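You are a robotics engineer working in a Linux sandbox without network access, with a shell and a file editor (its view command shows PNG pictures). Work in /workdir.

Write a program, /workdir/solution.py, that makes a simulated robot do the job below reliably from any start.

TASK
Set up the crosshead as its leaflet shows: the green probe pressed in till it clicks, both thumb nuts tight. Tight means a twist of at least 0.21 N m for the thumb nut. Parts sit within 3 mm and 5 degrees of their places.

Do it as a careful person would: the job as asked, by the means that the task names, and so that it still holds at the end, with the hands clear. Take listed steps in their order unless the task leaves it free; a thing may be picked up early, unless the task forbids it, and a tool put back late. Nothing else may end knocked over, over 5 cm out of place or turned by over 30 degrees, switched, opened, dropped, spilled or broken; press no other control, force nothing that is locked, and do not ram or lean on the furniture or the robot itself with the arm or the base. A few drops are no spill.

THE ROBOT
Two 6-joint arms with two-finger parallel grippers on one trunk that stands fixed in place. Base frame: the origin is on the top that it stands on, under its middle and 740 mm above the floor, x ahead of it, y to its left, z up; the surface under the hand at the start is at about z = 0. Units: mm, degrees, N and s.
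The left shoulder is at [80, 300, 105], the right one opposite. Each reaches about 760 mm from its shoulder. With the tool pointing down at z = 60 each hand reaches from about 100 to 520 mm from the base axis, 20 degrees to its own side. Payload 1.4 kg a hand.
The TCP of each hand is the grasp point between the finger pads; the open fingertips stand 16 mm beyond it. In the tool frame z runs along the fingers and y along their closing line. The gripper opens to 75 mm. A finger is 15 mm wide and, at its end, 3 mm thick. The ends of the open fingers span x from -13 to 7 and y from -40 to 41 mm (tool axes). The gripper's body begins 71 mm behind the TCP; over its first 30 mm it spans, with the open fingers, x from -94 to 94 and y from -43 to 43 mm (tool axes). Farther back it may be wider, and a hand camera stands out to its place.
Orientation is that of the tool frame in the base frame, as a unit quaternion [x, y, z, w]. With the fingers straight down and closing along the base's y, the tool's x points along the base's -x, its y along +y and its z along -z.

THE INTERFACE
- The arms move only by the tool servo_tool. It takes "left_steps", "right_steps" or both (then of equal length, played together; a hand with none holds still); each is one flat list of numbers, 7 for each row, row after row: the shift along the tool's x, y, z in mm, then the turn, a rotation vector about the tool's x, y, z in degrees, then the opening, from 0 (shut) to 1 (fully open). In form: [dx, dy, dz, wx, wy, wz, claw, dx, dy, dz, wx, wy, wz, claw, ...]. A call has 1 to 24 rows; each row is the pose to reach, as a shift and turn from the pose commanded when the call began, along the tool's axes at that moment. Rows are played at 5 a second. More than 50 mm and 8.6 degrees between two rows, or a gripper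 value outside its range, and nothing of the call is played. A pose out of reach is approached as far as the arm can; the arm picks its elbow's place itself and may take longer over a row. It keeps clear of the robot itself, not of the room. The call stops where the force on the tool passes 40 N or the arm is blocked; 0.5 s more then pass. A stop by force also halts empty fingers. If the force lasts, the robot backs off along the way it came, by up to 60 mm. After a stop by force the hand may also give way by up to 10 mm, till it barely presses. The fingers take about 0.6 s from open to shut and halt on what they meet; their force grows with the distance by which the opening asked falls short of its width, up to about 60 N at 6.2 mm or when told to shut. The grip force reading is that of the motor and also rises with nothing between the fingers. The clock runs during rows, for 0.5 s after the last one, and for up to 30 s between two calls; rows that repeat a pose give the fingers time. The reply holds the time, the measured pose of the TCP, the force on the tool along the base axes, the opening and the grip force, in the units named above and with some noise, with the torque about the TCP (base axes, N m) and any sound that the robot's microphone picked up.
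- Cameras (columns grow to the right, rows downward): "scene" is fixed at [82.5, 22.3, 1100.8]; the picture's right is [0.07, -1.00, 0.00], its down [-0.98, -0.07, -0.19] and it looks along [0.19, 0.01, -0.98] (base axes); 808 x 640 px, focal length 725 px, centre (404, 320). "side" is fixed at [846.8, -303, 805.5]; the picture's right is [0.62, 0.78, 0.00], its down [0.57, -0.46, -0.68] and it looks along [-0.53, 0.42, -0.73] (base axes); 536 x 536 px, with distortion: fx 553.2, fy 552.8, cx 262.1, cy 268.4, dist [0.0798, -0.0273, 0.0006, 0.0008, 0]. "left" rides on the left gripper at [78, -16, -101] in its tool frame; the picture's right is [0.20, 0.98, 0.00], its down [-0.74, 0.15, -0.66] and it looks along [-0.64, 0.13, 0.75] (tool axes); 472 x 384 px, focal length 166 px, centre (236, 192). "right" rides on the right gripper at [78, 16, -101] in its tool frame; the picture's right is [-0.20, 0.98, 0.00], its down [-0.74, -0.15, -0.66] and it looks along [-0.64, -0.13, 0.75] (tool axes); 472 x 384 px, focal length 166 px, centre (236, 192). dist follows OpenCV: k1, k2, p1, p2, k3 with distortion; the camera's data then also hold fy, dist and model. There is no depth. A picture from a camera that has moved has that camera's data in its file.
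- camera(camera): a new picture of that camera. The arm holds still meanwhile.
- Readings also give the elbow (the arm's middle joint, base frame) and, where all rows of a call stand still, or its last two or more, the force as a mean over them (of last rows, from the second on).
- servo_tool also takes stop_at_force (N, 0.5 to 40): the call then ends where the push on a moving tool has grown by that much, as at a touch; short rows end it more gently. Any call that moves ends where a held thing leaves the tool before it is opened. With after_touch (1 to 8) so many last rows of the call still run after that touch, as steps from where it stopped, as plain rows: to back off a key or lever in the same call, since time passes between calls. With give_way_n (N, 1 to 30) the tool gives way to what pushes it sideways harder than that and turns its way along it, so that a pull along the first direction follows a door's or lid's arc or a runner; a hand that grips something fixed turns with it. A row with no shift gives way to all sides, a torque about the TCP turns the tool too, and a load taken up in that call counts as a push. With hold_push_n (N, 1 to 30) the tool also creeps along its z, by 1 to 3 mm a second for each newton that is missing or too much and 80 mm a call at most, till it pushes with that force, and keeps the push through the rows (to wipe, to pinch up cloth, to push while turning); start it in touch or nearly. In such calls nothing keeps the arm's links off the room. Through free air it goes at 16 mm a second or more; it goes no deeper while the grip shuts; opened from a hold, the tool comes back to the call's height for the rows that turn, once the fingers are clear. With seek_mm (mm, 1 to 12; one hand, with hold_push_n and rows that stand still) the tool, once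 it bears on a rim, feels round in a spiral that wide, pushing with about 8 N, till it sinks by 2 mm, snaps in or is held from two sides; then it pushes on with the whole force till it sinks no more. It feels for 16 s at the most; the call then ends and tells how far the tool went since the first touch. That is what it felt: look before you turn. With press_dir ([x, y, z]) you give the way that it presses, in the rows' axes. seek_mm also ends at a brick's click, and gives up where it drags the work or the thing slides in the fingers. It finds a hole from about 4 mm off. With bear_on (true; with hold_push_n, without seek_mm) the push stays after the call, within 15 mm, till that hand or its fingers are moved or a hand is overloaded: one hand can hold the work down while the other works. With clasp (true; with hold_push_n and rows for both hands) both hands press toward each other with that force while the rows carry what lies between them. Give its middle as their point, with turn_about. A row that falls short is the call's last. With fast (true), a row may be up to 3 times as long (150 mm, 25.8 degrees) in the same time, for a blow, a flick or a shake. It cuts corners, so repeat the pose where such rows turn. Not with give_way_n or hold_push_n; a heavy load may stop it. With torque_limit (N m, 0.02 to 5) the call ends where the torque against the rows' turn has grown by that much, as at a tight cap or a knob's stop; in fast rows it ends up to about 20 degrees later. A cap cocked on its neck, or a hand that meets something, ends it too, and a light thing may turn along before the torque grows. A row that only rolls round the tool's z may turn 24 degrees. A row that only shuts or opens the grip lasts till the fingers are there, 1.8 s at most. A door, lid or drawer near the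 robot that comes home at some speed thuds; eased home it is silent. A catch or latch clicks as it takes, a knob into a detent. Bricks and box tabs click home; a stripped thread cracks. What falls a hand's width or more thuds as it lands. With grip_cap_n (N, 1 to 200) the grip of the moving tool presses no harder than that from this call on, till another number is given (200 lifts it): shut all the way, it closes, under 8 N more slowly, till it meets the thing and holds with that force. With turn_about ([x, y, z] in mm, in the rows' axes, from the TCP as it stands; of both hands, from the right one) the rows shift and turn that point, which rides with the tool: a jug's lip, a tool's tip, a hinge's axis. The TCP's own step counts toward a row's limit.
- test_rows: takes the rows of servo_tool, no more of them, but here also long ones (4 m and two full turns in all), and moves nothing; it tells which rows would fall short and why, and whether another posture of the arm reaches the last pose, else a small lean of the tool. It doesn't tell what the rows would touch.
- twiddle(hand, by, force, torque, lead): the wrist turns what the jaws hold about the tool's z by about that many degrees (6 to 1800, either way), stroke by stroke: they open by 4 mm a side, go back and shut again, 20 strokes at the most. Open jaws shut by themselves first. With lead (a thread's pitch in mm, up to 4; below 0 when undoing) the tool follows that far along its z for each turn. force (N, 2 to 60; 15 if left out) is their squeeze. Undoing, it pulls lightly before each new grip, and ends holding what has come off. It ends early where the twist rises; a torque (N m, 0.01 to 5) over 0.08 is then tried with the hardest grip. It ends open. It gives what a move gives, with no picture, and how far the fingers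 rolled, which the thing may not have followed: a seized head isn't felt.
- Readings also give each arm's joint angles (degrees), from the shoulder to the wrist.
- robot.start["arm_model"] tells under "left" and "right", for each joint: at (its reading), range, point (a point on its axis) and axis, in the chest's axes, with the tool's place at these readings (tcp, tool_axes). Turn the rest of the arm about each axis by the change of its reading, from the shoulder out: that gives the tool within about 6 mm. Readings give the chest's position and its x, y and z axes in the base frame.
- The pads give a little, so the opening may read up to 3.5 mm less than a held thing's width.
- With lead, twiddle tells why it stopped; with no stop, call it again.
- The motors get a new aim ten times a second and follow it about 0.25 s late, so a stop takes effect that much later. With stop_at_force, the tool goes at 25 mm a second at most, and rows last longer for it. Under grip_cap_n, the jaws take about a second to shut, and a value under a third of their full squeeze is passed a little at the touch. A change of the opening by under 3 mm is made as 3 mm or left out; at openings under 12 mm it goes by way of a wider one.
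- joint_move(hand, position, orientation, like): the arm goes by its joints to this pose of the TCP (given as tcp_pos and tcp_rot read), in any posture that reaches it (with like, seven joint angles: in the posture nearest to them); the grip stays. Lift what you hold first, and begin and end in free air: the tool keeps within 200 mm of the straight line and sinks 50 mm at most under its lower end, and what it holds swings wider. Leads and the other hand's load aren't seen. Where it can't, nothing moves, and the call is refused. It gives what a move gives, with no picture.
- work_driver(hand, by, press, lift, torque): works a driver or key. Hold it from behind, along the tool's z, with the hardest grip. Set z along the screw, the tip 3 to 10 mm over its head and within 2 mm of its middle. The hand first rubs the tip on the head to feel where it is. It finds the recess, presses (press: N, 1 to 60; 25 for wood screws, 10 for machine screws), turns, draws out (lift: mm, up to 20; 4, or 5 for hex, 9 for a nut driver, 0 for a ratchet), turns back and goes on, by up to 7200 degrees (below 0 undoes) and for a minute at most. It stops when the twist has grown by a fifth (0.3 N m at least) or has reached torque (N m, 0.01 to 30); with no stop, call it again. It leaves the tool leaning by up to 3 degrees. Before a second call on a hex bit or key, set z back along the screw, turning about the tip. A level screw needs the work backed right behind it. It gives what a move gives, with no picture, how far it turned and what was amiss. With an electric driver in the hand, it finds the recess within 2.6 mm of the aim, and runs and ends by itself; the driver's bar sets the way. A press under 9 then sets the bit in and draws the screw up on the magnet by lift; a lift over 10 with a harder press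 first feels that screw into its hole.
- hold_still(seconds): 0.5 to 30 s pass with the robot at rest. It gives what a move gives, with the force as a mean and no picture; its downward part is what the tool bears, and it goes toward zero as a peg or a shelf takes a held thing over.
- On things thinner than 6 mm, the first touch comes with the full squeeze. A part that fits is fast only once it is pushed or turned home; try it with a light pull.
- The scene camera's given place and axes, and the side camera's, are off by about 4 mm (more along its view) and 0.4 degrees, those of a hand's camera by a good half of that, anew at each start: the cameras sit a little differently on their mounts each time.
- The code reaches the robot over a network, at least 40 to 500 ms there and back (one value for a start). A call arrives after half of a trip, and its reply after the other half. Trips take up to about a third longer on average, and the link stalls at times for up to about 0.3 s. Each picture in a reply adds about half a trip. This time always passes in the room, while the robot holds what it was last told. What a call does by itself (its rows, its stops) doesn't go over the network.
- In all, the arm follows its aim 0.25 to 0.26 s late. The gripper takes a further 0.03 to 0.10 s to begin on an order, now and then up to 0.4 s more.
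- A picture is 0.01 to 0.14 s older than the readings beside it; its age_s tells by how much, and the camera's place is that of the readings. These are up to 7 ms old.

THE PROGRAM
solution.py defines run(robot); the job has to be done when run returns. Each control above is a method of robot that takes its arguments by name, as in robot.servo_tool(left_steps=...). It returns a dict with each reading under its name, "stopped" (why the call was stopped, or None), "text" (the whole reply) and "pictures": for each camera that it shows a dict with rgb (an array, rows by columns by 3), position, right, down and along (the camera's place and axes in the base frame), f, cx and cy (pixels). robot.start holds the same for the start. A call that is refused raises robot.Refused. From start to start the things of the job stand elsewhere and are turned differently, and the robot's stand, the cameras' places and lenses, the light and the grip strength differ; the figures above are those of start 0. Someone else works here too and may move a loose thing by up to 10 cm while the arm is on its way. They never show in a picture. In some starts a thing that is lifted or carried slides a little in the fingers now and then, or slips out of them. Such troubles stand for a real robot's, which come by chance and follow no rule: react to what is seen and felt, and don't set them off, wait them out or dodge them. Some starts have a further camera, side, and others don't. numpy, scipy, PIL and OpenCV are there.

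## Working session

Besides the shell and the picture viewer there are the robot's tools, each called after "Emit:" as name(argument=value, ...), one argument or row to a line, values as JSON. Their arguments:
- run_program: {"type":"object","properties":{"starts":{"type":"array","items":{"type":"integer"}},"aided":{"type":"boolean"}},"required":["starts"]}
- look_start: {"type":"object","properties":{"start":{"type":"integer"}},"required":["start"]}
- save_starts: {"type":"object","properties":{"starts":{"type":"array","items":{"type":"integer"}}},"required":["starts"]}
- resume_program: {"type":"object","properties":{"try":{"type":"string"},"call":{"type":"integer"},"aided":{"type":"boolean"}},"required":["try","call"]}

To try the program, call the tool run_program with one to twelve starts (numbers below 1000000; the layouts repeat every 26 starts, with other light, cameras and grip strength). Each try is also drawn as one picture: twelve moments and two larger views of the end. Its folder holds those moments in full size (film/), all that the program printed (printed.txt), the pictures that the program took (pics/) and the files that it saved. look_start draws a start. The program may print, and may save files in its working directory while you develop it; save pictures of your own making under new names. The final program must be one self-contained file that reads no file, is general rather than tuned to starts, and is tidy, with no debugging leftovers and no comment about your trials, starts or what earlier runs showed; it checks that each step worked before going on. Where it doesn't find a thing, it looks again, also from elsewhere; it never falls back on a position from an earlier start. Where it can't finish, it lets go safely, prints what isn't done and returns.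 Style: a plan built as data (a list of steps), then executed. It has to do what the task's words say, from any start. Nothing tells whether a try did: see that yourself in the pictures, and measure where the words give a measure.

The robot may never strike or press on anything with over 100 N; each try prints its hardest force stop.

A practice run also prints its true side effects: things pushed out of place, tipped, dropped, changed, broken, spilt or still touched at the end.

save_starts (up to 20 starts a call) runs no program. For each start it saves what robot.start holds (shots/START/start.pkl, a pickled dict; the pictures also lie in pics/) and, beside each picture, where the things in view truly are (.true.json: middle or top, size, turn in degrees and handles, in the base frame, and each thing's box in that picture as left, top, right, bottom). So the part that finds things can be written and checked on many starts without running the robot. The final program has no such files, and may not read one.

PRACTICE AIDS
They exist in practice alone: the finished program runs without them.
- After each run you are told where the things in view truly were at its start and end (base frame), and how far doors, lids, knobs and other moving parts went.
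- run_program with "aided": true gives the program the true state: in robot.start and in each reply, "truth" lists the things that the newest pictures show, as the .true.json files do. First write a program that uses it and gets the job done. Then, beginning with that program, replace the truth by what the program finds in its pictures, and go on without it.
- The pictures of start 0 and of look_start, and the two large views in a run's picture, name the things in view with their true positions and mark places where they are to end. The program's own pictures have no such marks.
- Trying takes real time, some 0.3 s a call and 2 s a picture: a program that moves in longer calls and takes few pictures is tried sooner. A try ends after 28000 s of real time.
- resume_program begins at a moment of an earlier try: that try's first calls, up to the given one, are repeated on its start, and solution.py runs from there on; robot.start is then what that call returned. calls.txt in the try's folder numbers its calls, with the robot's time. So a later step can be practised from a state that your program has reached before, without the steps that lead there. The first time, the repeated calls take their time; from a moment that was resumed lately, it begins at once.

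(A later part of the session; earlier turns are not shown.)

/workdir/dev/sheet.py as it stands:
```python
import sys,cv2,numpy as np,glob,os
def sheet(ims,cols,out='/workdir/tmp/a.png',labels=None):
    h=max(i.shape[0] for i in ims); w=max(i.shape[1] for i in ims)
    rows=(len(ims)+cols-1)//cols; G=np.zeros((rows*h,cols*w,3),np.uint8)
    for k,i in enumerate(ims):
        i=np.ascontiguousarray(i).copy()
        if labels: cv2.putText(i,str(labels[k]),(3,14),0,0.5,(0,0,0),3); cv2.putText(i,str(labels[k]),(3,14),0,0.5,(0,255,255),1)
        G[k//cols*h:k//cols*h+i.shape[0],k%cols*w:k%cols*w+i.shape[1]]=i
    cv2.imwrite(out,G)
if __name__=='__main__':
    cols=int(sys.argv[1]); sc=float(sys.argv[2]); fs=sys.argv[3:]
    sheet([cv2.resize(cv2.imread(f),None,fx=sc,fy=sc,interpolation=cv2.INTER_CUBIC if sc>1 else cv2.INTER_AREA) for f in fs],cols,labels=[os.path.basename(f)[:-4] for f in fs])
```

```bash
cd /workdir; grep -E "TROUBLE|STOPPED|hold|set down|examined|rake|KEY" runs/060_start225/log.txt | cut -c1-130 | uniq -f2 | awk 'NR>22' | grep -v "hold sleeve left 3.[45]\|set down \[190. 390.  40" | head -80; grep -n "TUMBLES\|OVERTURNED" -A2 src/b_shapes.py src/f_survey.py | head -60; grep -n "def resting" -A14 src/*.py; grep -n "def clearance" -A14 src/*.py; grep -n '"sleeve":' src/b_shapes.py
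```

```text
353 t540 TROUBLE no way to bring the sleeve to its seat
361 t564 examined sleeve (0.31, [190.0, 382.0, 0.0], 0) (0.45, [177.0, 390.0, 21.0], -16) (0.7, [194.0, 390.0, 40.0], 0)
363 t567 examined sleeve (0.32, [186.0, 395.0, 0.0], 0) (0.44, [193.0, 408.0, 21.0], -95) (0.67, [194.0, 391.0, 40.0], 0)
378 t583 set down [430. 480.  40.] 100.00 [99 99 99 99 99 99 99 99 99 99 99 99 99 99 99 99 99 99 99 99 99 99 99 99 99 99]
389 t612 hold sleeve left 3.70 tilt 152 [ 2.92  0.   34.54] -80 bank 0.00
404 t626 set down [160. 150.  40.] 40.00 [99 99 99 99 99 99 99 99 99 99 99 99 99 99 99 99 99 99 99 99 99 99 99 99 99 99 99 99 99]
414 t654 hold sleeve left 3.01 tilt 148 [ 3.58  0.   33.97] -130 bank -0.03
427 t667 set down [160. 150.  40.] 40.00 [99 99 99 99 99 99 99 99 99 99 99 99 99 99 99 99 99 99 99 99 99 99 99 99 99 99 99 99]
450 t704 set down [160. 150.  40.] 60.00 [99 99 99 99 99 99 99 99 99 99 99 99 99 99 99 99 99 99 99 99 99 99 99 99 99 99 99 99]
474 t741 set down [160. 150.  40.] 60.00 [99 99 99 99 99 99 99 99 99 99 99 99 99 99 99 99 99 99 99 99 99 99 99 99 99 99 99]
498 t778 set down [160. 150.  40.] 60.00 [99 99 99 99 99 99 99 99 99 99 99 99 99 99 99 99 99 99 99 99 99 99 99 99 99 99 99 99]
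519 t812 set down [160. 150.  40.] 60.00 [99 99 99 99 99 99 99 99 99 99 99 99 99 99 99 99 99 99 99 99 99 99 99 99 99 99 99]
541 t847 set down [160. 150.  40.] 60.00 [99 99 99 99 99 99 99 99 99 99 99 99 99 99 99 99 99 99 99 99 99 99 99 99 99 99 99 99]
563 t882 set down [160. 150.  40.] 60.00 [99 99 99 99 99 99 99 99 99 99 99 99 99 99 99 99 99 99 99 99 99 99 99 99 99 99 99 99]
573 t906 TROUBLE no way to bring the sleeve to its seat
587 t948 examined sleeve (0.39, [152.0, 150.0, 0.0], 0) (0.48, [149.0, 136.0, 21.0], 50) (0.73, [161.0, 147.0, 40.0], 0)
589 t952 examined sleeve (0.26, [164.0, 154.0, 0.0], 0) (0.41, [178.0, 146.0, 21.0], 162) (0.7, [161.0, 147.0, 40.0], 0)
589 t952 hold sleeve left 4.06 tilt 152 [ 2.92  0.   34.54] -70 bank 0.00
827 t1297 STOPPED stopped in row 7 (left hand): the held thing left the tool; the commanded pose is now the measured one
827 t1297 TROUBLE the sleeve slipped out of the fingers
837 t1321 examined sleeve (0.38, [184.0, 389.0, 0.0], 0) (0.45, [170.0, 398.0, 21.0], -11) (0.73, [187.0, 399.0, 40.0], 0)
839 t1325 examined sleeve (0.27, [180.0, 403.0, 0.0], 0) (0.41, [219.0, 428.0, 21.0], -143) (0.65, [187.0, 400.0, 40.0], 0)
854 t1342 set down [160. 150.  40.] 120.00 [99 99 99 99 99 99 99 99 99 99 99 99 99 99 99 99 99 99 99 99 99 99 99 99 99 99]
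867 t1372 hold sleeve left 4.02 tilt 152 [ 2.92  0.   34.54] -70 bank 0.00
881 t1384 set down [160. 150.  40.] 100.00 [99 99 99 99 99 99 99 99 99 99 99 99 99 99 99 99 99 99 99 99 99 99 99 99 99 99 99 99]
890 t1406 hold sleeve right 1.57 tilt -125 [-5.38  0.   33.49] -260 bank 0.00
909 t1434 set down [160. 150.  40.] -140.00 [99 99 99 99 99 99 99 99 99 99 99 99 99 99 99 99 99 99 99 99 99 99 99 99 99 99 99 99 9
921 t1459 hold sleeve left 4.11 tilt 152 [ 2.92  0.   34.54] -60 bank 0.00
940 t1488 set down [160. 150.  40.] 120.00 [99 99 99 99 99 99 99 99 99 99 99 99 99 99 99 99 99 99 99 99 99 99 99 99 99 99 99]
949 t1507 hold sleeve left 4.07 tilt 152 [ 2.92  0.   34.54] -70 bank 0.00
962 t1520 set down [160. 150.  40.] 120.00 [99 99 99 99 99 99 99 99 99 99 99 99 99 99 99 99 99 99 99 99 99 99 99 99 99 99 99 99 99
974 t1543 hold sleeve left 4.07 tilt 152 [ 2.92  0.   34.54] -70 bank 0.00
989 t1557 set down [160. 150.  40.] 120.00 [99 99 99 99 99 99 99 99 99 99 99 99 99 99 99 99 99 99 99 99 99 99 99 99 99 99 99 99]
998 t1578 hold sleeve left 4.08 tilt 152 [ 2.92  0.   34.54] -70 bank 0.00
1013 t1592 set down [160. 150.  40.] 120.00 [99 99 99 99 99 99 99 99 99 99 99 99 99 99 99 99 99 99 99 99 99 99 99 99 99 99 99]
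1022 t1613 hold sleeve left 4.08 tilt 152 [ 2.92  0.   34.54] -70 bank 0.00
1037 t1627 set down [160. 150.  40.] 120.00 [99 99 99 99 99 99 99 99 99 99 99 99 99 99 99 99 99 99 99 99 99 99 99 99 99 99 99 99 9
1048 t1649 hold sleeve left 4.08 tilt 152 [ 2.92  0.   34.54] -70 bank 0.00
1064 t1664 set down [160. 150.  40.] 120.00 [99 99 99 99 99 99 99 99 99 99 99 99 99 99 99 99 99 99 99 99 99 99 99 99 99 99 99 99]
1075 t1686 TROUBLE no way to bring the sleeve to its seat
1083 t1713 examined sleeve (0.31, [156.0, 155.0, 0.0], 0) (0.42, [170.0, 163.0, 21.0], -135) (0.63, [160.0, 148.0, 40.0], 0)
1085 t1716 examined sleeve (0.4, [167.0, 155.0, 0.0], 0) (0.47, [178.0, 146.0, 21.0], 161) (0.72, [161.0, 148.0, 40.0], 0)
1085 t1716 hold sleeve right 4.48 tilt -135 [-3.89  0.   34.11] 80 bank -0.00
1101 t1742 set down [280. -60.  40.] 180.00 [99 99 99 99 99 99 99 99 99 99 99 99 99 99 99 99 99 99 99 99 99 99 99 99 99 99 99 99]
1113 t1768 hold sleeve right 3.71 tilt 152 [ 2.92  0.   34.54] -230 bank -0.00
1126 t1784 set down [280. -60.  40.] -60.00 [99 99 99 99 99 99 99 99 99 99 99 99 99 99 99 99 99 99 99 99 99 99 99 99 99 99 99 99]
1135 t1805 hold sleeve right 3.72 tilt 152 [ 2.92  0.   34.54] -230 bank -0.00
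1152 t1819 set down [280. -60.  40.] -60.00 [99 99 99 99 99 99 99 99 99 99 99 99 99 99 99 99 99 99 99 99 99 99 99 99 99 99]
1163 t1843 hold sleeve right 3.71 tilt 152 [ 2.92  0.   34.54] -230 bank -0.00
1179 t1855 set down [280. -60.  40.] -60.00 [99 99 99 99 99 99 99 99 99 99 99 99 99 99 99 99 99 99 99 99 99 99 99 99 99 99 99]
1189 t1877 hold sleeve right 3.72 tilt 152 [ 2.92  0.   34.54] -230 bank -0.00
1204 t1889 set down [280. -60.  40.] -60.00 [99 99 99 99 99 99 99 99 99 99 99 99 99 99 99 99 99 99 99 99 99 99 99 99 99 99]
1214 t1911 hold sleeve right 3.72 tilt 152 [ 2.92  0.   34.54] -230 bank -0.00
1228 t1924 set down [280. -60.  40.] -60.00 [99 99 99 99 99 99 99 99 99 99 99 99 99 99 99 99 99 99 99 99 99 99 99 99 99 99 99]
1239 t1948 hold sleeve right 3.72 tilt 152 [ 2.92  0.   34.54] -230 bank -0.00
1252 t1960 set down [280. -60.  40.] -60.00 [99 99 99 99 99 99 99 99 99 99 99 99 99 99 99 99 99 99 99 99 99 99 99 99 99 99 99 99]
1262 t1983 hold sleeve left 3.73 tilt 152 [ 2.92  0.   34.54] -160 bank -0.00
1283 t2010 set down [160. 420.  40.] 140.00 [99 99 99 99 99 99 99 99 99 99 99 99 99 99 99 99 99 99 99 99 99 99 99 99 99]
1323 t2076 TROUBLE no way to bring the sleeve to its seat
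1331 t2099 examined sleeve (0.35, [189.0, 382.0, 0.0], 0) (0.43, [176.0, 390.0, 21.0], -8) (0.67, [193.0, 392.0, 40.0], 0)
1333 t2102 examined sleeve (0.35, [186.0, 394.0, 0.0], 0) (0.42, [183.0, 379.0, 21.0], 66) (0.7, [193.0, 393.0, 40.0], 0)
1349 t2119 set down [460. 450.  40.] -60.00 [99 99 99 99 99 99 99 99 99 99 99 99 99 99 99 99 99 99 99 99 99 99 99 99 99 99 99]
1359 t2144 hold sleeve left 3.93 tilt 152 [ 2.92  0.   34.54] -240 bank 0.00
1374 t2158 set down [460. 450.  40.] -60.00 [99 99 99 99 99 99 99 99 99 99 99 99 99 99 99 99 99 99 99 99 99 99 99 99 99 99 99 99]
1384 t2180 hold sleeve left 3.94 tilt 152 [ 2.92  0.   34.54] -240 bank 0.00
1399 t2193 set down [460. 450.  40.] -60.00 [99 99 99 99 99 99 99 99 99 99 99 99 99 99 99 99 99 99 99 99 99 99 99 99 99 99 99 99 9
1408 t2215 hold sleeve left 3.94 tilt 152 [ 2.92  0.   34.54] -240 bank 0.00
1423 t2229 set down [460. 450.  40.] -60.00 [99 99 99 99 99 99 99 99 99 99 99 99 99 99 99 99 99 99 99 99 99 99 99 99 99 99 99]
1433 t2251 hold sleeve left 3.95 tilt 152 [ 2.92  0.   34.54] -240 bank 0.00
1447 t2264 set down [130. 150.  40.] 180.00 [99 99 99 99 99 99 99 99 99 99 99 99 99 99 99 99 99 99 99 99 99 99 99 99 99 99 99 99 9
1458 t2292 hold sleeve left 4.22 tilt 155 [ 2.62  0.   34.83] 0 bank 0.00
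1471 t2307 set down [160. 150.  40.] 20.00 [99 99 99 99 99 99 99 99 99 99 99 99 99 99 99 99 99 99 99 99 99 99 99 99 99 99 99 99]
1483 t2335 hold sleeve right 4.48 tilt -135 [-3.89  0.   34.11] 80 bank 0.00
1497 t2361 set down [201.55 -23.29  20.78] -31.00 [99 99 99 99 99 99 99 25.85 99 99 99 99 99 99 24.31 99 99 99 99 99 99 99 99 99 2
1507 t2384 hold sleeve right 17.70 tilt 68 [ 6.7   0.   37.08] -30 65 bank 0.00
1515 t2396 TROUBLE the sleeve is not where it was seen
1526 t2433 STOPPED stopped in row 18 (right hand): the force on the tool passed its limit at 40 N (the readings are from after the
1526 t2433 TROUBLE the right arm fell short: stopped in row 18 (right hand): the force on the tool passed its limit at 40 N (the r
1534 t2457 examined sleeve (0.44, [682.0, -301.0, 0.0], 0) (0.41, [649.0, -302.0, 21.0], -9) (0.45, [677.0, -305.0, 40.0], 0)
1536 t2459 examined sleeve (0.62, [666.0, -304.0, 0.0], 0) (0.41, [658.0, -281.0, 21.0], -78) (0.52, [676.0, -307.0, 40.0], 0)
src/b_shapes.py:126:TUMBLES = {  # the tilts at which a part may come to rest when it falls over
src/b_shapes.py-127-    "sleeve": (79, 180), "guider": (90, 118), "ring": (90,), "carrier": (90, 180), "die": (90, 180),
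src/b_shapes.py-128-    "heater": (84.5,), "probe": (90,), "plate": (), "collar": (90,), "nut": (90, 180)}
src/b_shapes.py:129:OVERTURNED = {  # the edges by which parts are known when they stand upside down
src/b_shapes.py-130-    "sleeve": replace(SHAPES["sleeve"], under=[(0.3, 20), (30.4, 26.8), (1, 3.5)]),
src/b_shapes.py-131-    "carrier": replace(SHAPES["carrier"], rims=[(0, 0, 5.5, 26.5, 0)], flanks=(), under=[(2, 14.3), (0.2, 11.1)]),
--
src/b_shapes.py:169:    return (OVERTURNED if upside_down(T) else SHAPES)[kind]
src/b_shapes.py-170-
src/b_shapes.py-171-
--
src/f_survey.py:79:         resting("heater", *TUMBLES["heater"]), range(0, 360, 8), 2),
src/f_survey.py-80-]
src/f_survey.py-81-
--
src/f_survey.py:98:FALLEN_LOOKS = [fallen_look(kind, tilt) for kind, tilts in TUMBLES.items() for tilt in tilts if kind != "heater"]
src/f_survey.py-99-BLOCK_LOOK = Look("block", [("steel", lattice((-52, -27, 27, 52), (-52, -25, 25, 52), [TOP]), 1),
src/f_survey.py-100-                            ("blue", border(10, 67, 79), 0.5), ("table", border(10, 100, 94), 0.8),
src/b_shapes.py:172:def resting(kind, tilt):
src/b_shapes.py-173-    """A part's pose on the table, tipped about the y axis, with its middle over the origin."""
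src/b_shapes.py-174-    R, shape = about(1, tilt), SHAPES[kind]
src/b_shapes.py-175-    return pose(R, (-(R @ shape.middle)[0], 0, -(shape.hull @ R[2]).min()))
src/b_shapes.py-176-
src/b_shapes.py-177-
src/b_shapes.py-178-def distance(points, things):
src/b_shapes.py-179-    return np.min([thing.shape.distance(carry(inverse(thing.T), points)) for thing in things], 0)
src/b_shapes.py-180-
src/b_shapes.py-181-
src/b_shapes.py-182-def clearance(spheres, things):
src/b_shapes.py-183-    """For each set of spheres (x, y, z, r) the least gap to the table and the things, 40 at most."""
src/b_shapes.py-184-    centres, radii = spheres[..., :3].reshape(-1, 3), spheres[..., 3].ravel()
src/b_shapes.py-185-    gap = np.minimum(centres[:, 2] - radii, 40)
src/b_shapes.py-186-    for thing in things:
src/b_shapes.py:182:def clearance(spheres, things):
src/b_shapes.py-183-    """For each set of spheres (x, y, z, r) the least gap to the table and the things, 40 at most."""
src/b_shapes.py-184-    centres, radii = spheres[..., :3].reshape(-1, 3), spheres[..., 3].ravel()
src/b_shapes.py-185-    gap = np.minimum(centres[:, 2] - radii, 40)
src/b_shapes.py-186-    for thing in things:
src/b_shapes.py-187-        near = norm(centres - carry(thing.T, thing.shape.middle), axis=1) < thing.shape.reach + radii + 40
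src/b_shapes.py-188-        gap[near] = np.minimum(gap[near], thing.shape.distance(carry(inverse(thing.T), centres[near])) - radii[near])
src/b_shapes.py-189-    return gap.reshape(spheres.shape[:-1]).min(-1)
103:    "sleeve": turned_shape([(0, 30, 21, 21), (30, 40, 27, 27)], [(29, 41, 12.5)], [(39.3, 27), (40, 13.1)],
127:    "sleeve": (79, 180), "guider": (90, 118), "ring": (90,), "carrier": (90, 180), "die": (90, 180),
130:    "sleeve": replace(SHAPES["sleeve"], under=[(0.3, 20), (30.4, 26.8), (1, 3.5)]),
```

```bash
cd /workdir; grep -vE "swept|option|STATE|calibrated" runs/060_start229/log.txt | awk '$1>=60 && $1<=400' | cut -c1-170 | grep -v "found 1[12] of" | head -70; grep "found" runs/060_start229/log.txt | awk '$1>=80' | head -3 | cut -c1-600
```

```text
62 t124 #21 locate block agree 0.91 n 168
62 t124 #22 inspect sleeve agree 0.44 n 65
62 t124 verified sleeve 0.44 65 0.01 [0.44 0.26 0.24 0.14 0.08 0.15 0.13 0.10 0.11 0.08 0.07]
64 t128 #23 locate block agree 0.92 n 201
64 t128 #24 inspect sleeve agree 0.58 n 89
64 t128 verified sleeve 0.58 89 -0.37 [0.58 0.54 0.38 0.18 0.10 0.20 0.17 0.11 0.14 0.15 0.25]
64 t128 hold guider right 5.19 tilt 15 [-0.32  0.   13.42] 40 90 bank -0.00
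66 t132 #25 locate guider agree 0.71 n 147
66 t132 sighted guider [434.58 -14.03  -0.71] [434.12 -14.09  -0.  ] 0.66
68 t134 #26 locate guider agree 0.76 n 145
68 t134 sighted guider [438.11 -13.92  -1.44] [437.31 -14.57  -0.04] 0.76
72 t140 at grasp [ 0.17 -0.29 -1.6   0.1   0.1   0.02] [0.2 0.  0.1]
73 t141 shut 28.80 59.70 [ 0.39 -0.15 -0.83  0.05  0.08  0.02] [1.76 1.55 1.28]
75 t143 #27 grip guider agree 0.67 n 136
77 t148 #28 locate block agree 0.94 n 148
77 t148 #29 locate block agree 0.93 n 145
77 t148 #30 grip guider agree 0.70 n 84
79 t150 #31 locate block agree 0.90 n 144
80 t152 above -0.60 0.00 [-1.2   0.11  2.16]
81 t154 peck [-0.48 -0.67 -2.82] [-0.45 -0.22 -2.5   0.11 -0.21 -0.01]
82 t155 sank [ 1.25  1.35 -9.52] [-0.27 -1.4  -1.29  0.21 -0.02 -0.04]
83 t156 sank [  1.79   0.79 -11.97] [-1.8  -0.19 -2.53  0.14 -0.61 -0.09]
84 t158 sank [  1.4    0.82 -12.19] [ 0.57 -0.18 -4.61  0.05  0.18  0.04]
85 t158 #32 locate block agree 0.90 n 137
85 t158 stopped at [ 0.66 -0.19 -0.07] [0.6 0. ]
89 t163 #33 locate block agree 0.90 n 150
89 t163 #34 inspect guider agree 0.59 n 65
89 t163 verified guider 0.59 65 -0.21 [0.59 0.48 0.36 0.31 0.25]
89 t163 TROUBLE the ring is out of reach
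95 t209 found 13 of 13 ('heater', 1.14, [364.0, -302.0]) ('heater', 1.14, [524.0, -275.0]) ('heater', 1.13, [515.0, -417.0]) ('heater', 1.12, [372.0, -587.0]) ('carrier',
95 t209 TROUBLE the ring is out of reach
96 t209 found 13 of 13 ('heater', 1.14, [524.0, -275.0]) ('heater', 1.14, [364.0, -302.0]) ('heater', 1.13, [515.0, -417.0]) ('heater', 1.12, [372.0, -587.0]) ('carrier',
99 t249 found 13 of 13 ('heater', 1.14, [524.0, -275.0]) ('heater', 1.14, [364.0, -302.0]) ('heater', 1.13, [515.0, -417.0]) ('heater', 1.12, [372.0, -587.0]) ('carrier',
100 t249 found 13 of 13 ('heater', 1.14, [524.0, -275.0]) ('heater', 1.14, [364.0, -302.0]) ('heater', 1.13, [515.0, -417.0]) ('heater', 1.12, [372.0, -587.0]) ('carrier'
103 t266 found 13 of 13 ('heater', 1.15, [364.0, -302.0]) ('heater', 1.14, [524.0, -275.0]) ('heater', 1.14, [515.0, -417.0]) ('heater', 1.12, [372.0, -587.0]) ('carrier'
106 t279 found 13 of 13 ('heater', 1.15, [364.0, -302.0]) ('heater', 1.14, [524.0, -275.0]) ('heater', 1.14, [515.0, -417.0]) ('heater', 1.12, [372.0, -587.0]) ('carrier'
108 t284 found 13 of 13 ('heater', 1.15, [364.0, -302.0]) ('heater', 1.14, [524.0, -275.0]) ('heater', 1.14, [515.0, -417.0]) ('heater', 1.12, [372.0, -587.0]) ('carrier'
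110 t289 found 13 of 13 ('heater', 1.15, [364.0, -302.0]) ('heater', 1.14, [524.0, -275.0]) ('heater', 1.14, [515.0, -417.0]) ('heater', 1.12, [372.0, -587.0]) ('carrier'
112 t294 found 13 of 13 ('heater', 1.15, [364.0, -302.0]) ('heater', 1.14, [524.0, -275.0]) ('heater', 1.14, [515.0, -417.0]) ('heater', 1.12, [372.0, -587.0]) ('carrier'
117 t309 found 13 of 13 ('heater', 1.15, [364.0, -302.0]) ('heater', 1.14, [524.0, -275.0]) ('heater', 1.14, [515.0, -417.0]) ('heater', 1.12, [372.0, -587.0]) ('carrier'
119 t314 found 13 of 13 ('heater', 1.15, [364.0, -302.0]) ('heater', 1.14, [524.0, -275.0]) ('heater', 1.14, [515.0, -417.0]) ('heater', 1.12, [372.0, -587.0]) ('carrier'
121 t319 found 13 of 13 ('heater', 1.15, [364.0, -302.0]) ('heater', 1.14, [524.0, -275.0]) ('heater', 1.14, [515.0, -417.0]) ('heater', 1.12, [372.0, -587.0]) ('carrier'
123 t325 found 13 of 13 ('heater', 1.15, [364.0, -302.0]) ('heater', 1.14, [524.0, -275.0]) ('heater', 1.14, [515.0, -417.0]) ('heater', 1.12, [372.0, -587.0]) ('carrier'
125 t329 found 13 of 13 ('heater', 1.15, [364.0, -302.0]) ('heater', 1.14, [524.0, -275.0]) ('heater', 1.14, [515.0, -417.0]) ('heater', 1.12, [372.0, -587.0]) ('carrier'
127 t334 found 13 of 13 ('heater', 1.15, [364.0, -302.0]) ('heater', 1.14, [524.0, -275.0]) ('heater', 1.14, [515.0, -417.0]) ('heater', 1.12, [372.0, -587.0]) ('carrier'
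129 t340 found 13 of 13 ('heater', 1.15, [364.0, -302.0]) ('heater', 1.14, [524.0, -275.0]) ('heater', 1.14, [515.0, -417.0]) ('heater', 1.12, [372.0, -587.0]) ('carrier'
131 t345 found 13 of 13 ('heater', 1.15, [364.0, -302.0]) ('heater', 1.14, [524.0, -275.0]) ('heater', 1.14, [515.0, -417.0]) ('heater', 1.12, [372.0, -587.0]) ('carrier'
133 t350 found 13 of 13 ('heater', 1.15, [364.0, -302.0]) ('heater', 1.14, [524.0, -275.0]) ('heater', 1.14, [515.0, -417.0]) ('heater', 1.12, [372.0, -587.0]) ('carrier'
135 t354 examined ring (0.16, [-111.0, -604.0, 0.0], 0) (0.51, [-73.0, -620.0, 27.0], 164)
137 t358 examined ring (0.18, [-90.0, -618.0, 0.0], 0) (0.51, [-90.0, -617.0, 27.0], -53)
137 t358 hold ring right 13.24 tilt 65 [6.5  0.   7.98] -196 70 bank 0.00
139 t363 #35 locate ring agree 0.10 n 116
139 t363 #36 locate ring agree 0.34 n 115
139 t363 TROUBLE the ring is not where it was seen
144 t377 found 13 of 13 ('heater', 1.14, [524.0, -275.0]) ('heater', 1.14, [364.0, -302.0]) ('heater', 1.13, [515.0, -417.0]) ('heater', 1.12, [372.0, -587.0]) ('carrier'
147 t386 found 13 of 13 ('heater', 1.15, [524.0, -275.0]) ('heater', 1.14, [364.0, -302.0]) ('heater', 1.13, [515.0, -417.0]) ('heater', 1.12, [372.0, -587.0]) ('carrier'
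148 t386 found 13 of 13 ('heater', 1.15, [524.0, -275.0]) ('heater', 1.14, [364.0, -302.0]) ('heater', 1.13, [515.0, -417.0]) ('heater', 1.12, [372.0, -587.0]) ('carrier'
151 t403 found 13 of 13 ('heater', 1.15, [364.0, -302.0]) ('heater', 1.15, [524.0, -275.0]) ('heater', 1.14, [515.0, -417.0]) ('heater', 1.12, [372.0, -587.0]) ('carrier'
154 t415 found 13 of 13 ('heater', 1.15, [364.0, -302.0]) ('heater', 1.15, [524.0, -275.0]) ('heater', 1.14, [515.0, -417.0]) ('heater', 1.12, [372.0, -587.0]) ('carrier'
156 t419 found 13 of 13 ('heater', 1.15, [364.0, -302.0]) ('heater', 1.15, [524.0, -275.0]) ('heater', 1.14, [515.0, -417.0]) ('heater', 1.12, [372.0, -587.0]) ('carrier'
158 t425 found 13 of 13 ('heater', 1.15, [364.0, -302.0]) ('heater', 1.15, [524.0, -275.0]) ('heater', 1.14, [515.0, -417.0]) ('heater', 1.12, [372.0, -587.0]) ('carrier'
160 t429 found 13 of 13 ('heater', 1.15, [364.0, -302.0]) ('heater', 1.15, [524.0, -275.0]) ('heater', 1.14, [515.0, -417.0]) ('heater', 1.12, [372.0, -587.0]) ('carrier'
165 t444 found 13 of 13 ('heater', 1.15, [364.0, -302.0]) ('heater', 1.15, [524.0, -275.0]) ('heater', 1.14, [515.0, -417.0]) ('heater', 1.12, [372.0, -587.0]) ('carrier'
167 t449 found 13 of 13 ('heater', 1.15, [364.0, -302.0]) ('heater', 1.15, [524.0, -275.0]) ('heater', 1.14, [515.0, -417.0]) ('heater', 1.12, [372.0, -587.0]) ('carrier'
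169 t454 found 13 of 13 ('heater', 1.15, [364.0, -302.0]) ('heater', 1.15, [524.0, -275.0]) ('heater', 1.14, [515.0, -417.0]) ('heater', 1.12, [372.0, -587.0]) ('carrier'
171 t460 found 13 of 13 ('heater', 1.15, [364.0, -302.0]) ('heater', 1.15, [524.0, -275.0]) ('heater', 1.14, [515.0, -417.0]) ('heater', 1.12, [372.0, -587.0]) ('carrier'
173 t465 found 13 of 13 ('heater', 1.15, [364.0, -302.0]) ('heater', 1.15, [524.0, -275.0]) ('heater', 1.14, [515.0, -417.0]) ('heater', 1.12, [372.0, -587.0]) ('carrier'
175 t469 found 13 of 13 ('heater', 1.15, [364.0, -302.0]) ('heater', 1.15, [524.0, -275.0]) ('heater', 1.14, [515.0, -417.0]) ('heater', 1.12, [372.0, -587.0]) ('carrier'
177 t474 found 13 of 13 ('heater', 1.15, [364.0, -302.0]) ('heater', 1.15, [524.0, -275.0]) ('heater', 1.14, [515.0, -417.0]) ('heater', 1.12, [372.0, -587.0]) ('carrier'
179 t479 found 13 of 13 ('heater', 1.15, [364.0, -302.0]) ('heater', 1.15, [524.0, -275.0]) ('heater', 1.14, [515.0, -417.0]) ('heater', 1.12, [372.0, -587.0]) ('carrier'
95 t209 found 13 of 13 ('heater', 1.14, [364.0, -302.0]) ('heater', 1.14, [524.0, -275.0]) ('heater', 1.13, [515.0, -417.0]) ('heater', 1.12, [372.0, -587.0]) ('carrier', 1.11, [321.0, 191.0]) ('probe', 1.06, [466.0, -309.0]) ('die', 1.04, [143.0, 16.0]) ('nut', 1.04, [315.0, -392.0]) ('nut', 1.04, [316.0, -485.0]) ('collar', 1.03, [255.0, -60.0]) ('collar', 1.03, [179.0, -195.0]) ('plate', 1.03, [467.0, -174.0]) ('ring', 0.62, [529.0, -337.0])
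96 t209 found 13 of 13 ('heater', 1.14, [524.0, -275.0]) ('heater', 1.14, [364.0, -302.0]) ('heater', 1.13, [515.0, -417.0]) ('heater', 1.12, [372.0, -587.0]) ('carrier', 1.11, [321.0, 191.0]) ('probe', 1.06, [466.0, -309.0]) ('die', 1.04, [143.0, 16.0]) ('nut', 1.04, [315.0, -392.0]) ('nut', 1.04, [316.0, -485.0]) ('collar', 1.03, [255.0, -60.0]) ('collar', 1.03, [179.0, -195.0]) ('plate', 1.03, [467.0, -174.0]) ('ring', 0.37, [468.0, -289.0])
99 t249 found 13 of 13 ('heater', 1.14, [524.0, -275.0]) ('heater', 1.14, [364.0, -302.0]) ('heater', 1.13, [515.0, -417.0]) ('heater', 1.12, [372.0, -587.0]) ('carrier', 1.12, [321.0, 191.0]) ('probe', 1.06, [466.0, -309.0]) ('die', 1.04, [143.0, 16.0]) ('nut', 1.04, [315.0, -392.0]) ('nut', 1.04, [316.0, -485.0]) ('collar', 1.03, [255.0, -60.0]) ('collar', 1.03, [179.0, -195.0]) ('plate', 1.03, [467.0, -174.0]) ('ring', 0.37, [468.0, -289.0])
```

```bash
cd /workdir; ls; wc -l src/*.py; diff -r src src_059 && echo same; cat dev/lib.py; cat dev/e12.py
```

```text
dev
final_036.py
pics
runs
shots
solution.py
src
src_026
src_032
src_034
src_035
src_037
src_044
src_045
src_049
src_055
src_059
start0
tmp
   125 src/a_geometry.py
   189 src/b_shapes.py
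   164 src/c_sight.py
   129 src/d_kinematics.py
   296 src/e_arm.py
   203 src/f_survey.py
   196 src/g_planning.py
   176 src/h_work.py
   701 src/i_job.py
    46 src/z_plan.py
  2225 total
same
import glob as _g, sys as _s
_s.path.insert(0,'/workdir/dev')
for _f in sorted(_g.glob('/workdir/src/*.py')): exec(compile(open(_f).read(),_f,'exec'))
def dbg(*a): pass
def dbg_fit(*a): pass
import pickle, json, os, glob, time
from sheet import sheet
from x1 import truth, start, loadlog, loadpics
np.set_printoptions(precision=2,suppress=True,linewidth=200)
def overlay(view,items,centre=None,half=40,k=5):
    """items: (shape,T,colour)"""
    c=view.project(carry(items[0][1],UP*items[0][0].height/2)) if centre is None else centre
    M=np.array([[k,0,k*(half-c[0])],[0,k,k*(half-c[1])]],float)
    im=cv2.warpAffine((255*(np.clip(view.rgb,0,255)/255)**.75).astype(np.uint8)[:,:,::-1].copy(),M,(int(2*half*k),int(2*half*k)),flags=cv2.INTER_CUBIC)
    for sh,T,col in items:
        o=Outline(view,sh,T,[(a,b) for a,b,_ in items if b is not T])
        if len(o.points):
            for p in o.at(T)[0]@M[:,:2].T+M[:,2]: cv2.circle(im,tuple(np.round(p*4).astype(int)),5,col,-1,cv2.LINE_AA,2)
    return im
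def loadstate(run,k,s=None):
    import re
    s=int(re.search(r'start(\d+)',run).group(1)) if s is None else s
    import types
    class R: pass
    try: R.start=start(s)
    except Exception: R.start=None
    R.Refused=Exception
    R.test_rows=staticmethod(lambda **k:{'text':''})
    d=dict(SHAPES,BLOCK=BLOCK,RACK=RACK,POST=POST,LEAFLET=LEAFLET,ARM_BASE=ARM_BASE,robot=R,reply=R.start,table=None)
    G=globals()
    class U(pickle.Unpickler):
        def persistent_load(s,k): return d[k]
        def find_class(s,m,n): return G[n] if n in G and n in('Job','Arm','Thing','Chain','Sighting','Seat','Shape','Hold','Step') else super().find_class(m,n)
    return U(open(f'/workdir/runs/{run}/state_{k}.pkl','rb')).load()[0]
def picture_of(run,f,_c={}):
    if run not in _c:
        _c[run]=[(fn,json.load(open(fn))) for fn in sorted(glob.glob(run+'/pics/*[t].json')) if 'true' not in fn]
    c=[(fn,P) for fn,P in _c[run] if norm(np.array(P['position'])-f['given'])<1e-3]
    if not c: return None
    fn,P=c[0]; P=dict(P,rgb=cv2.imread(fn[:-4]+'png')[:,:,::-1].copy())
    return View(P,f['cam'],[(Jaws(f['width']),f['tool'])])
def angle(a, b): return float(np.degrees(np.arctan2(norm(np.cross(a, b)), a @ b)))
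def _first(job,run):
    import glob,json
    f=sorted(glob.glob('/workdir/runs/%s/pics/*_scene.png'%run))[1]
    P=json.load(open(f[:-3]+'json')); P['rgb']=cv2.imread(f)[:,:,::-1].copy(); job.first_view=View(P,camera_pose(P))
_settle=Arm.settle
def _s(arm,T,*a,**k):
    try: _settle(arm,T,*a,**k)
    except Trouble:
        dbg('HELD',arm.q,arm.posture(T)-arm.q,arm.aim-arm.q,'gap',arm.chain.self_gap(arm.q),arm.chain.self_gap(arm.posture(T)),arm.force); raise
Arm.settle=_s
def devrun(robot):
    run='057_start222'
    job=_load(robot,'/workdir/runs/%s/state_16.pkl'%run); _first(job,'056_start222'); job.doubts=[]
    job.seated={next(s.arguments[0] for s in PLAN if s.arguments and isinstance(s.arguments[0],Seat) and s.arguments[0].place==k.place):v for k,v in job.seated.items()}
    job.turned={}
    for a in job.arms: a.read(robot.start); a.guessing=True; a.opening=a.width; a.anchor()
    job.find_parts('plate')
    for k in range(16,21):
        r=job.perform(PLAN[k]); dbg('RESULT',k,r)
        if r: break
    job.clear_way(); job.picture('scene')
```

```bash
cd /workdir; cat src/g_planning.py
```

```text
# ---------------------------------------------------------------- planning grasps and ways

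GRIPS = {  # width between the pads; height of the fingertips over the part's foot, from above and from below
    "sleeve": (54, 32, 38), "guider": (30, 12, 19), "ring": (54, 3, 14), "carrier": (54, 8, 20), "die": (32, 10.5, 15),
    "heater": (16, 40, 53), "probe": (14, 35, 43), "plate": (42, 2, 8), "collar": (22, 2, 8), "nut": (30, 5.5, 13)}
OTHER_GRIPS = {"heater": [(0, 0, 6)], "plate": [(x, 0, 0) for x in (-38, -20, 20, 38)]}  # shifts of the fingertips
BANKS = (0, 10, -10, 20, -20)  # tilts of the closing line, for parts that level fingers cannot get at
CRUISE_FLOOR = 70.0
RAKE_LENGTH = 34.0


def grasp(kind, place, tilt, heading):
    """The tool's pose that holds an upright part standing at a place. Leaning fingers reach past its axis."""
    R, t = tool_turn(tilt, heading), np.radians(np.asarray(tilt, float))[..., None]
    past = 6.5 * np.sign(t) * (np.abs(np.cos(t)) - np.cos(2 * t)) * about(2, heading)[..., 0]
    height = np.where(np.cos(t) > 0, GRIPS[kind][1] + 6.5 * np.abs(np.sin(t)), GRIPS[kind][2] - 6.5 * np.abs(np.sin(t)))
    return pose(R, place + past + height * UP - R @ (-1, 0, TIP))


def at_rest(T):
    """How a part stands once it is let go in a stance."""
    return T if lying(T) else level(T)


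def grips(things, fine, seating):
    """Poses of the tool in the frame of a part that it holds, and how awkward each is.

    A part that is only to be moved may be held off its middle, and from any side if it lies flat.
    One that is upside down is held so that it can be laid on its side.
    The more the hand leans, the worse its camera sees a thin part meet its hole.
    """
    kind, flat_out = things[0].kind, not seating and any(lying(t.T) for t in things)
    if flat_out and all(upside_down(t.T) for t in things):
        tilts = np.r_[135:156:2.5, -135:-114:2.5]
        return grasp(kind, np.zeros(3), tilts, 0), np.minimum(np.abs(tilts - 148), np.abs(tilts + 124)) / 3
    loose = fine and not (seating and kind == "plate")
    tilts = np.arange(-130, 131, 5.0) if flat_out else np.arange(-45, 68, 2.5) if fine else np.arange(-10, 66, 5.0)
    places = np.array([(0, 0, 0), *(OTHER_GRIPS.get(kind, ()) if loose else ())], float)
    awkward = np.abs(tilts - 10) / 10 + np.maximum(-10 - tilts, 0) / 6
    awkward += 4 * (tilts > 62) * flat_out
    awkward += np.maximum(tilts - 45, 0) / 1.2 * (seating and kind in ("heater", "probe"))
    awkward = norm(places, axis=1)[:, None] / 6 + np.minimum(awkward, 9 if flat_out else 99)
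    return np.concatenate([grasp(kind, place, tilts, 0) for place in places]), awkward.ravel()


def is_round(thing):
    """Whether a thing, as it rests, looks alike from all sides."""
    return not thing.shape.boxes and not on_its_side(thing.T)


def stances(thing, step, banks=(0,)):
    """The part's frame, turned in each way in which the fingers can close on it; a bank tips it as they do."""
    if not is_round(thing):
        return thing.T @ pose(about(2, np.array([0.0, 180.0])))
    R = (thing.T[:3, :3] @ about(2, np.arange(0, 360, step)) @ about(0, np.array(banks, float)[:, None])).reshape(-1, 3, 3)
    waist = (GRIPS[thing.kind][1] + 8) * UP
    return pose(R, carry(thing.T, waist) - R @ waist)


def holding(stance, grip):
    """The tool's pose on a part, with the fingertips kept off the table."""
    T = stance @ grip
    lowest = (T[..., 2, :] @ np.array([(-6, 0, TIP, 1), (6.5, 0, TIP, 1)]).T).min(-1)
    return pose(p=np.maximum(2 - lowest, 0)[..., None] * UP) @ T


def lift_height(thing):
    """How far the fingers rise from a grasp to stand clear over the part, and the part over its hole."""
    return max(thing.shape.height - GRIPS[thing.kind][1], min(thing.bottom, 36), 0.75 * thing.top * lying(thing.T)) + 14


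def rate(arm, poses, opening, rise, things):
    """What it costs to work at tool poses and come to them from above; infinite where it cannot be done.

    Poses like those that went wrong cost more, and on the table they are given up after the second time.
    """
    q = arm.posture(np.array([raised(poses, h) for h in (0, min(12, rise), (12 + rise) / 2, rise)]))
    slack = arm.chain.slack(q).min(0)
    costs, able = np.full(slack.shape, np.inf), slack > 2
    if able.any():
        q = q[:, able]
        spheres = arm.spheres(q, opening)
        gaps, own = clearance(spheres, things), arm.chain.self_gap(q).min(0)
        gaps[0] = np.where(gaps[0] > 0, clearance(spheres[0][:, spheres[0, 0, :, 3] > 11], things), -1)
        cost = 25 / (slack[able] + 1) + np.maximum(11 - gaps.min(0), 0) + np.maximum(25 - own, 0) / 4
        cost += (np.abs(q[0, :, 5]) + np.abs(q[0, :, 4] - 90)) / 90
        costs[able] = np.where((gaps.min(0) > 0) & (gaps[0] > 3) & (own > -25), cost, np.inf)
    failures = sum(((poses[..., :3, :3] * T[:3, :3]).sum((-1, -2)) > 2.8) & (norm(poses[..., :3, 3] - T[:3, 3], axis=-1) < 70)
                   for T in arm.failures)
    return np.where((failures > 1) & (poses[..., 2, 3] < 45), np.inf, costs + 6 * failures)


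class Site:
    """The ways in which an arm can hold a part in one place: a cost for each grip and each stance."""

    def __init__(self, arm, stands, holds, opening, rise, things):
        self.arm, self.stands, self.tools = arm, stands, holding(stands, holds[:, None])
        self.costs = rate(arm, self.tools, min(opening, OPENING), rise, things)
        self.costs += 30 * np.abs(stands[:, 2, 1])
        self.gaps = arm.chain.self_gap(arm.posture(self.tools))

    def stance(self, grip):
        """The best stance for a grip; None if the robot refuses it, and then it is struck out and its like cost more."""
        best = self.costs[grip].argmin()
        if self.arm.reaches(self.tools[grip, best]):
            return self.stands[best]
        self.costs[grip, best] = np.inf
        if self.gaps[grip, best] < 25:
            self.costs += 4 * (self.gaps < self.gaps[grip, best] + 2)
        return None


def hooks(R, pull, depth):
    """For turns of the tool: where the shut fingers, so deep behind a part, meet its top edge, and their slope there."""
    z = np.arange(TIP, -45, -1.0)
    back, front, thickness = Jaws.profile(z)
    edges = np.stack([np.c_[x, side * thickness, z] for x in (back, front) for side in (1, -1)], 1).reshape(-1, 3)
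    edges, each = edges @ np.swapaxes(R, 1, 2), range(len(R))
    lowest = edges[each, edges[:, :4, 2].argmin(1)]
    points = edges[each, np.where(edges[..., 2] < lowest[:, 2:] + depth, edges @ pull, -np.inf).argmax(1)]
    return np.c_[points[:, :2], lowest[:, 2] + depth], np.degrees(np.arctan2(depth, (points - lowest) @ pull))


def rake_stroke(arm, thing, pull, depth, things):
    """The cost and the tool's poses of a stroke that draws a part along."""
    middle, top = thing.centre, min(thing.top, 14)
    track = middle + np.linspace(0, RAKE_LENGTH, 3)[:, None] * pull
    room = distance(track + 7 * UP, things)
    if room.min() < min(room[0], thing.shape.radius):
        return np.inf, None
    turns = lattice(np.arange(35, 66, 2.5), bearing(middle - arm.chain.base) + np.arange(-40, 41, 5), range(-90, 91, 10))
    R = tool_turn(turns[:, 0], turns[:, 1]) @ about(2, turns[:, 2])
    points, slope = hooks(R, pull, depth)
    margin = 9 if thing.shape.boxes else 1.5  # a straight edge may run askew under the fingers
    behind = np.nonzero(distance(middle + 7 * UP - np.c_[:80] * pull, [thing]) < margin)[0].max()
    tools = pose(R, (track - behind * pull + top * UP)[:, None] - points)
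    able = np.nonzero((slope > 8) & (arm.chain.slack(arm.posture(tools[2])) > 2))[0]
    if not len(able):
        return np.inf, None
    able = able[::len(able) // 700 + 1]
    costs = rate(arm, tools[:, able], 0, 10, things) + np.maximum(35 - slope[able], 0) / 2
    apart = 3 - np.einsum("aij,bij->ab", R[able], R[able])
    before, after = costs[[0, 2], None] + np.where(apart < 0.1, 60 * apart, np.inf)
    totals = before.min(1) + costs[1] + after.min(1)
    best = totals.argmin()
    dbg("option", arm.side, pull, depth, totals[best], slope[able][best])
    return totals[best] + 60 / depth, tools[range(3), able[[before[best].argmin(), best, after[best].argmin()]]]


def cruise_postures(arm, ends):
    """Postures high over the table to pass through between two others."""
    found = []
    for q in ends:
        reach = norm((arm.chain.forward(q)[:3, 3] - arm.chain.base)[:2])
        for radius, height in itertools.product((reach, 0.5 * reach + 90, 170), (150, 220, 300)):
            R = tool_turn(np.array([0, 10, 20, 30, 45, 60]), 0)
            options = arm.chain.backward(pose(R, arm.chain.base * (1, 1, 0) + (radius, 0, height)))
            found += [(q[0], *o[1:5], q[5]) for o in options[arm.chain.slack(options) > 4][:1]]
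    return found


def headroom(arm, q, things):
    """The nearest posture straight above another in which the hand has some room all round."""
    above = arm.posture(pose(p=np.arange(10, 71, 10.0)[:, None] * UP) @ arm.forward(q))
    postures = np.vstack([q, above[np.cumprod(arm.chain.slack(above) > 1.5) > 0]])
    return postures[np.minimum(clearance(arm.body(postures), things), 13).argmax()]


def route(arm, goal, things):
    """Postures that lead the arm and what it holds to a goal, clear of the things and no farther out than needed."""
    nodes = np.array([arm.q, headroom(arm, goal, things), *cruise_postures(arm, (arm.q, goal))])
    poses = arm.forward(nodes)
    lengths = np.maximum(np.abs(nodes[:, None] - nodes).max(-1), norm(poses[:, None, :3, 3] - poses[:, :3, 3], axis=-1) / 4)
    at_ends = np.minimum(clearance(arm.body(nodes[:2]), things), arm.chain.self_gap(nodes[:2]))
    farthest = max(norm((poses[:2, :3, 3] - arm.chain.base)[:, :2], axis=1).max() + 30, 360)

    @functools.lru_cache(maxsize=None)
    def room(i, j, doubt):
        q = np.linspace(nodes[i], nodes[j], int(lengths[i, j] / 2.5) + 2)
        spheres, tool = arm.body(q), arm.forward(q)[:, None, :3, 3]
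        away = norm(tool - poses[:2, :3, 3], axis=-1)
        aside = norm((tool - poses[:2, :3, 3])[..., :2], axis=-1).min(1)
        if ((spheres[..., 2] - spheres[..., 3]).min(1) < np.minimum(aside - 10, CRUISE_FLOOR)).any():
            return -1.0
        if norm((tool - arm.chain.base)[..., :2], axis=-1).max() > farthest:
            return -1.0
        gaps = np.minimum(clearance(spheres + (0, 0, 0, doubt), things), arm.chain.self_gap(q))
        return np.where(gaps < (at_ends - doubt - 2 + away / 8).min(1), gaps, 40).min()

    ways = [(0, *via, 1) for count in range(3) for via in itertools.permutations(range(2, len(nodes)), count)]
    ways.sort(key=lambda way: sum(lengths[leg] + 3 for leg in zip(way, way[1:])))
    for doubt, margin in ((arm.doubt, 24), (0, 24), (0, 14), (0, 6)):
        for way in ways:
            if all(room(*leg, doubt) > margin for leg in zip(way, way[1:])):
                return [*nodes[list(way[1:])], goal]
    raise Trouble(f"no clear way for the {arm.side} arm")
```

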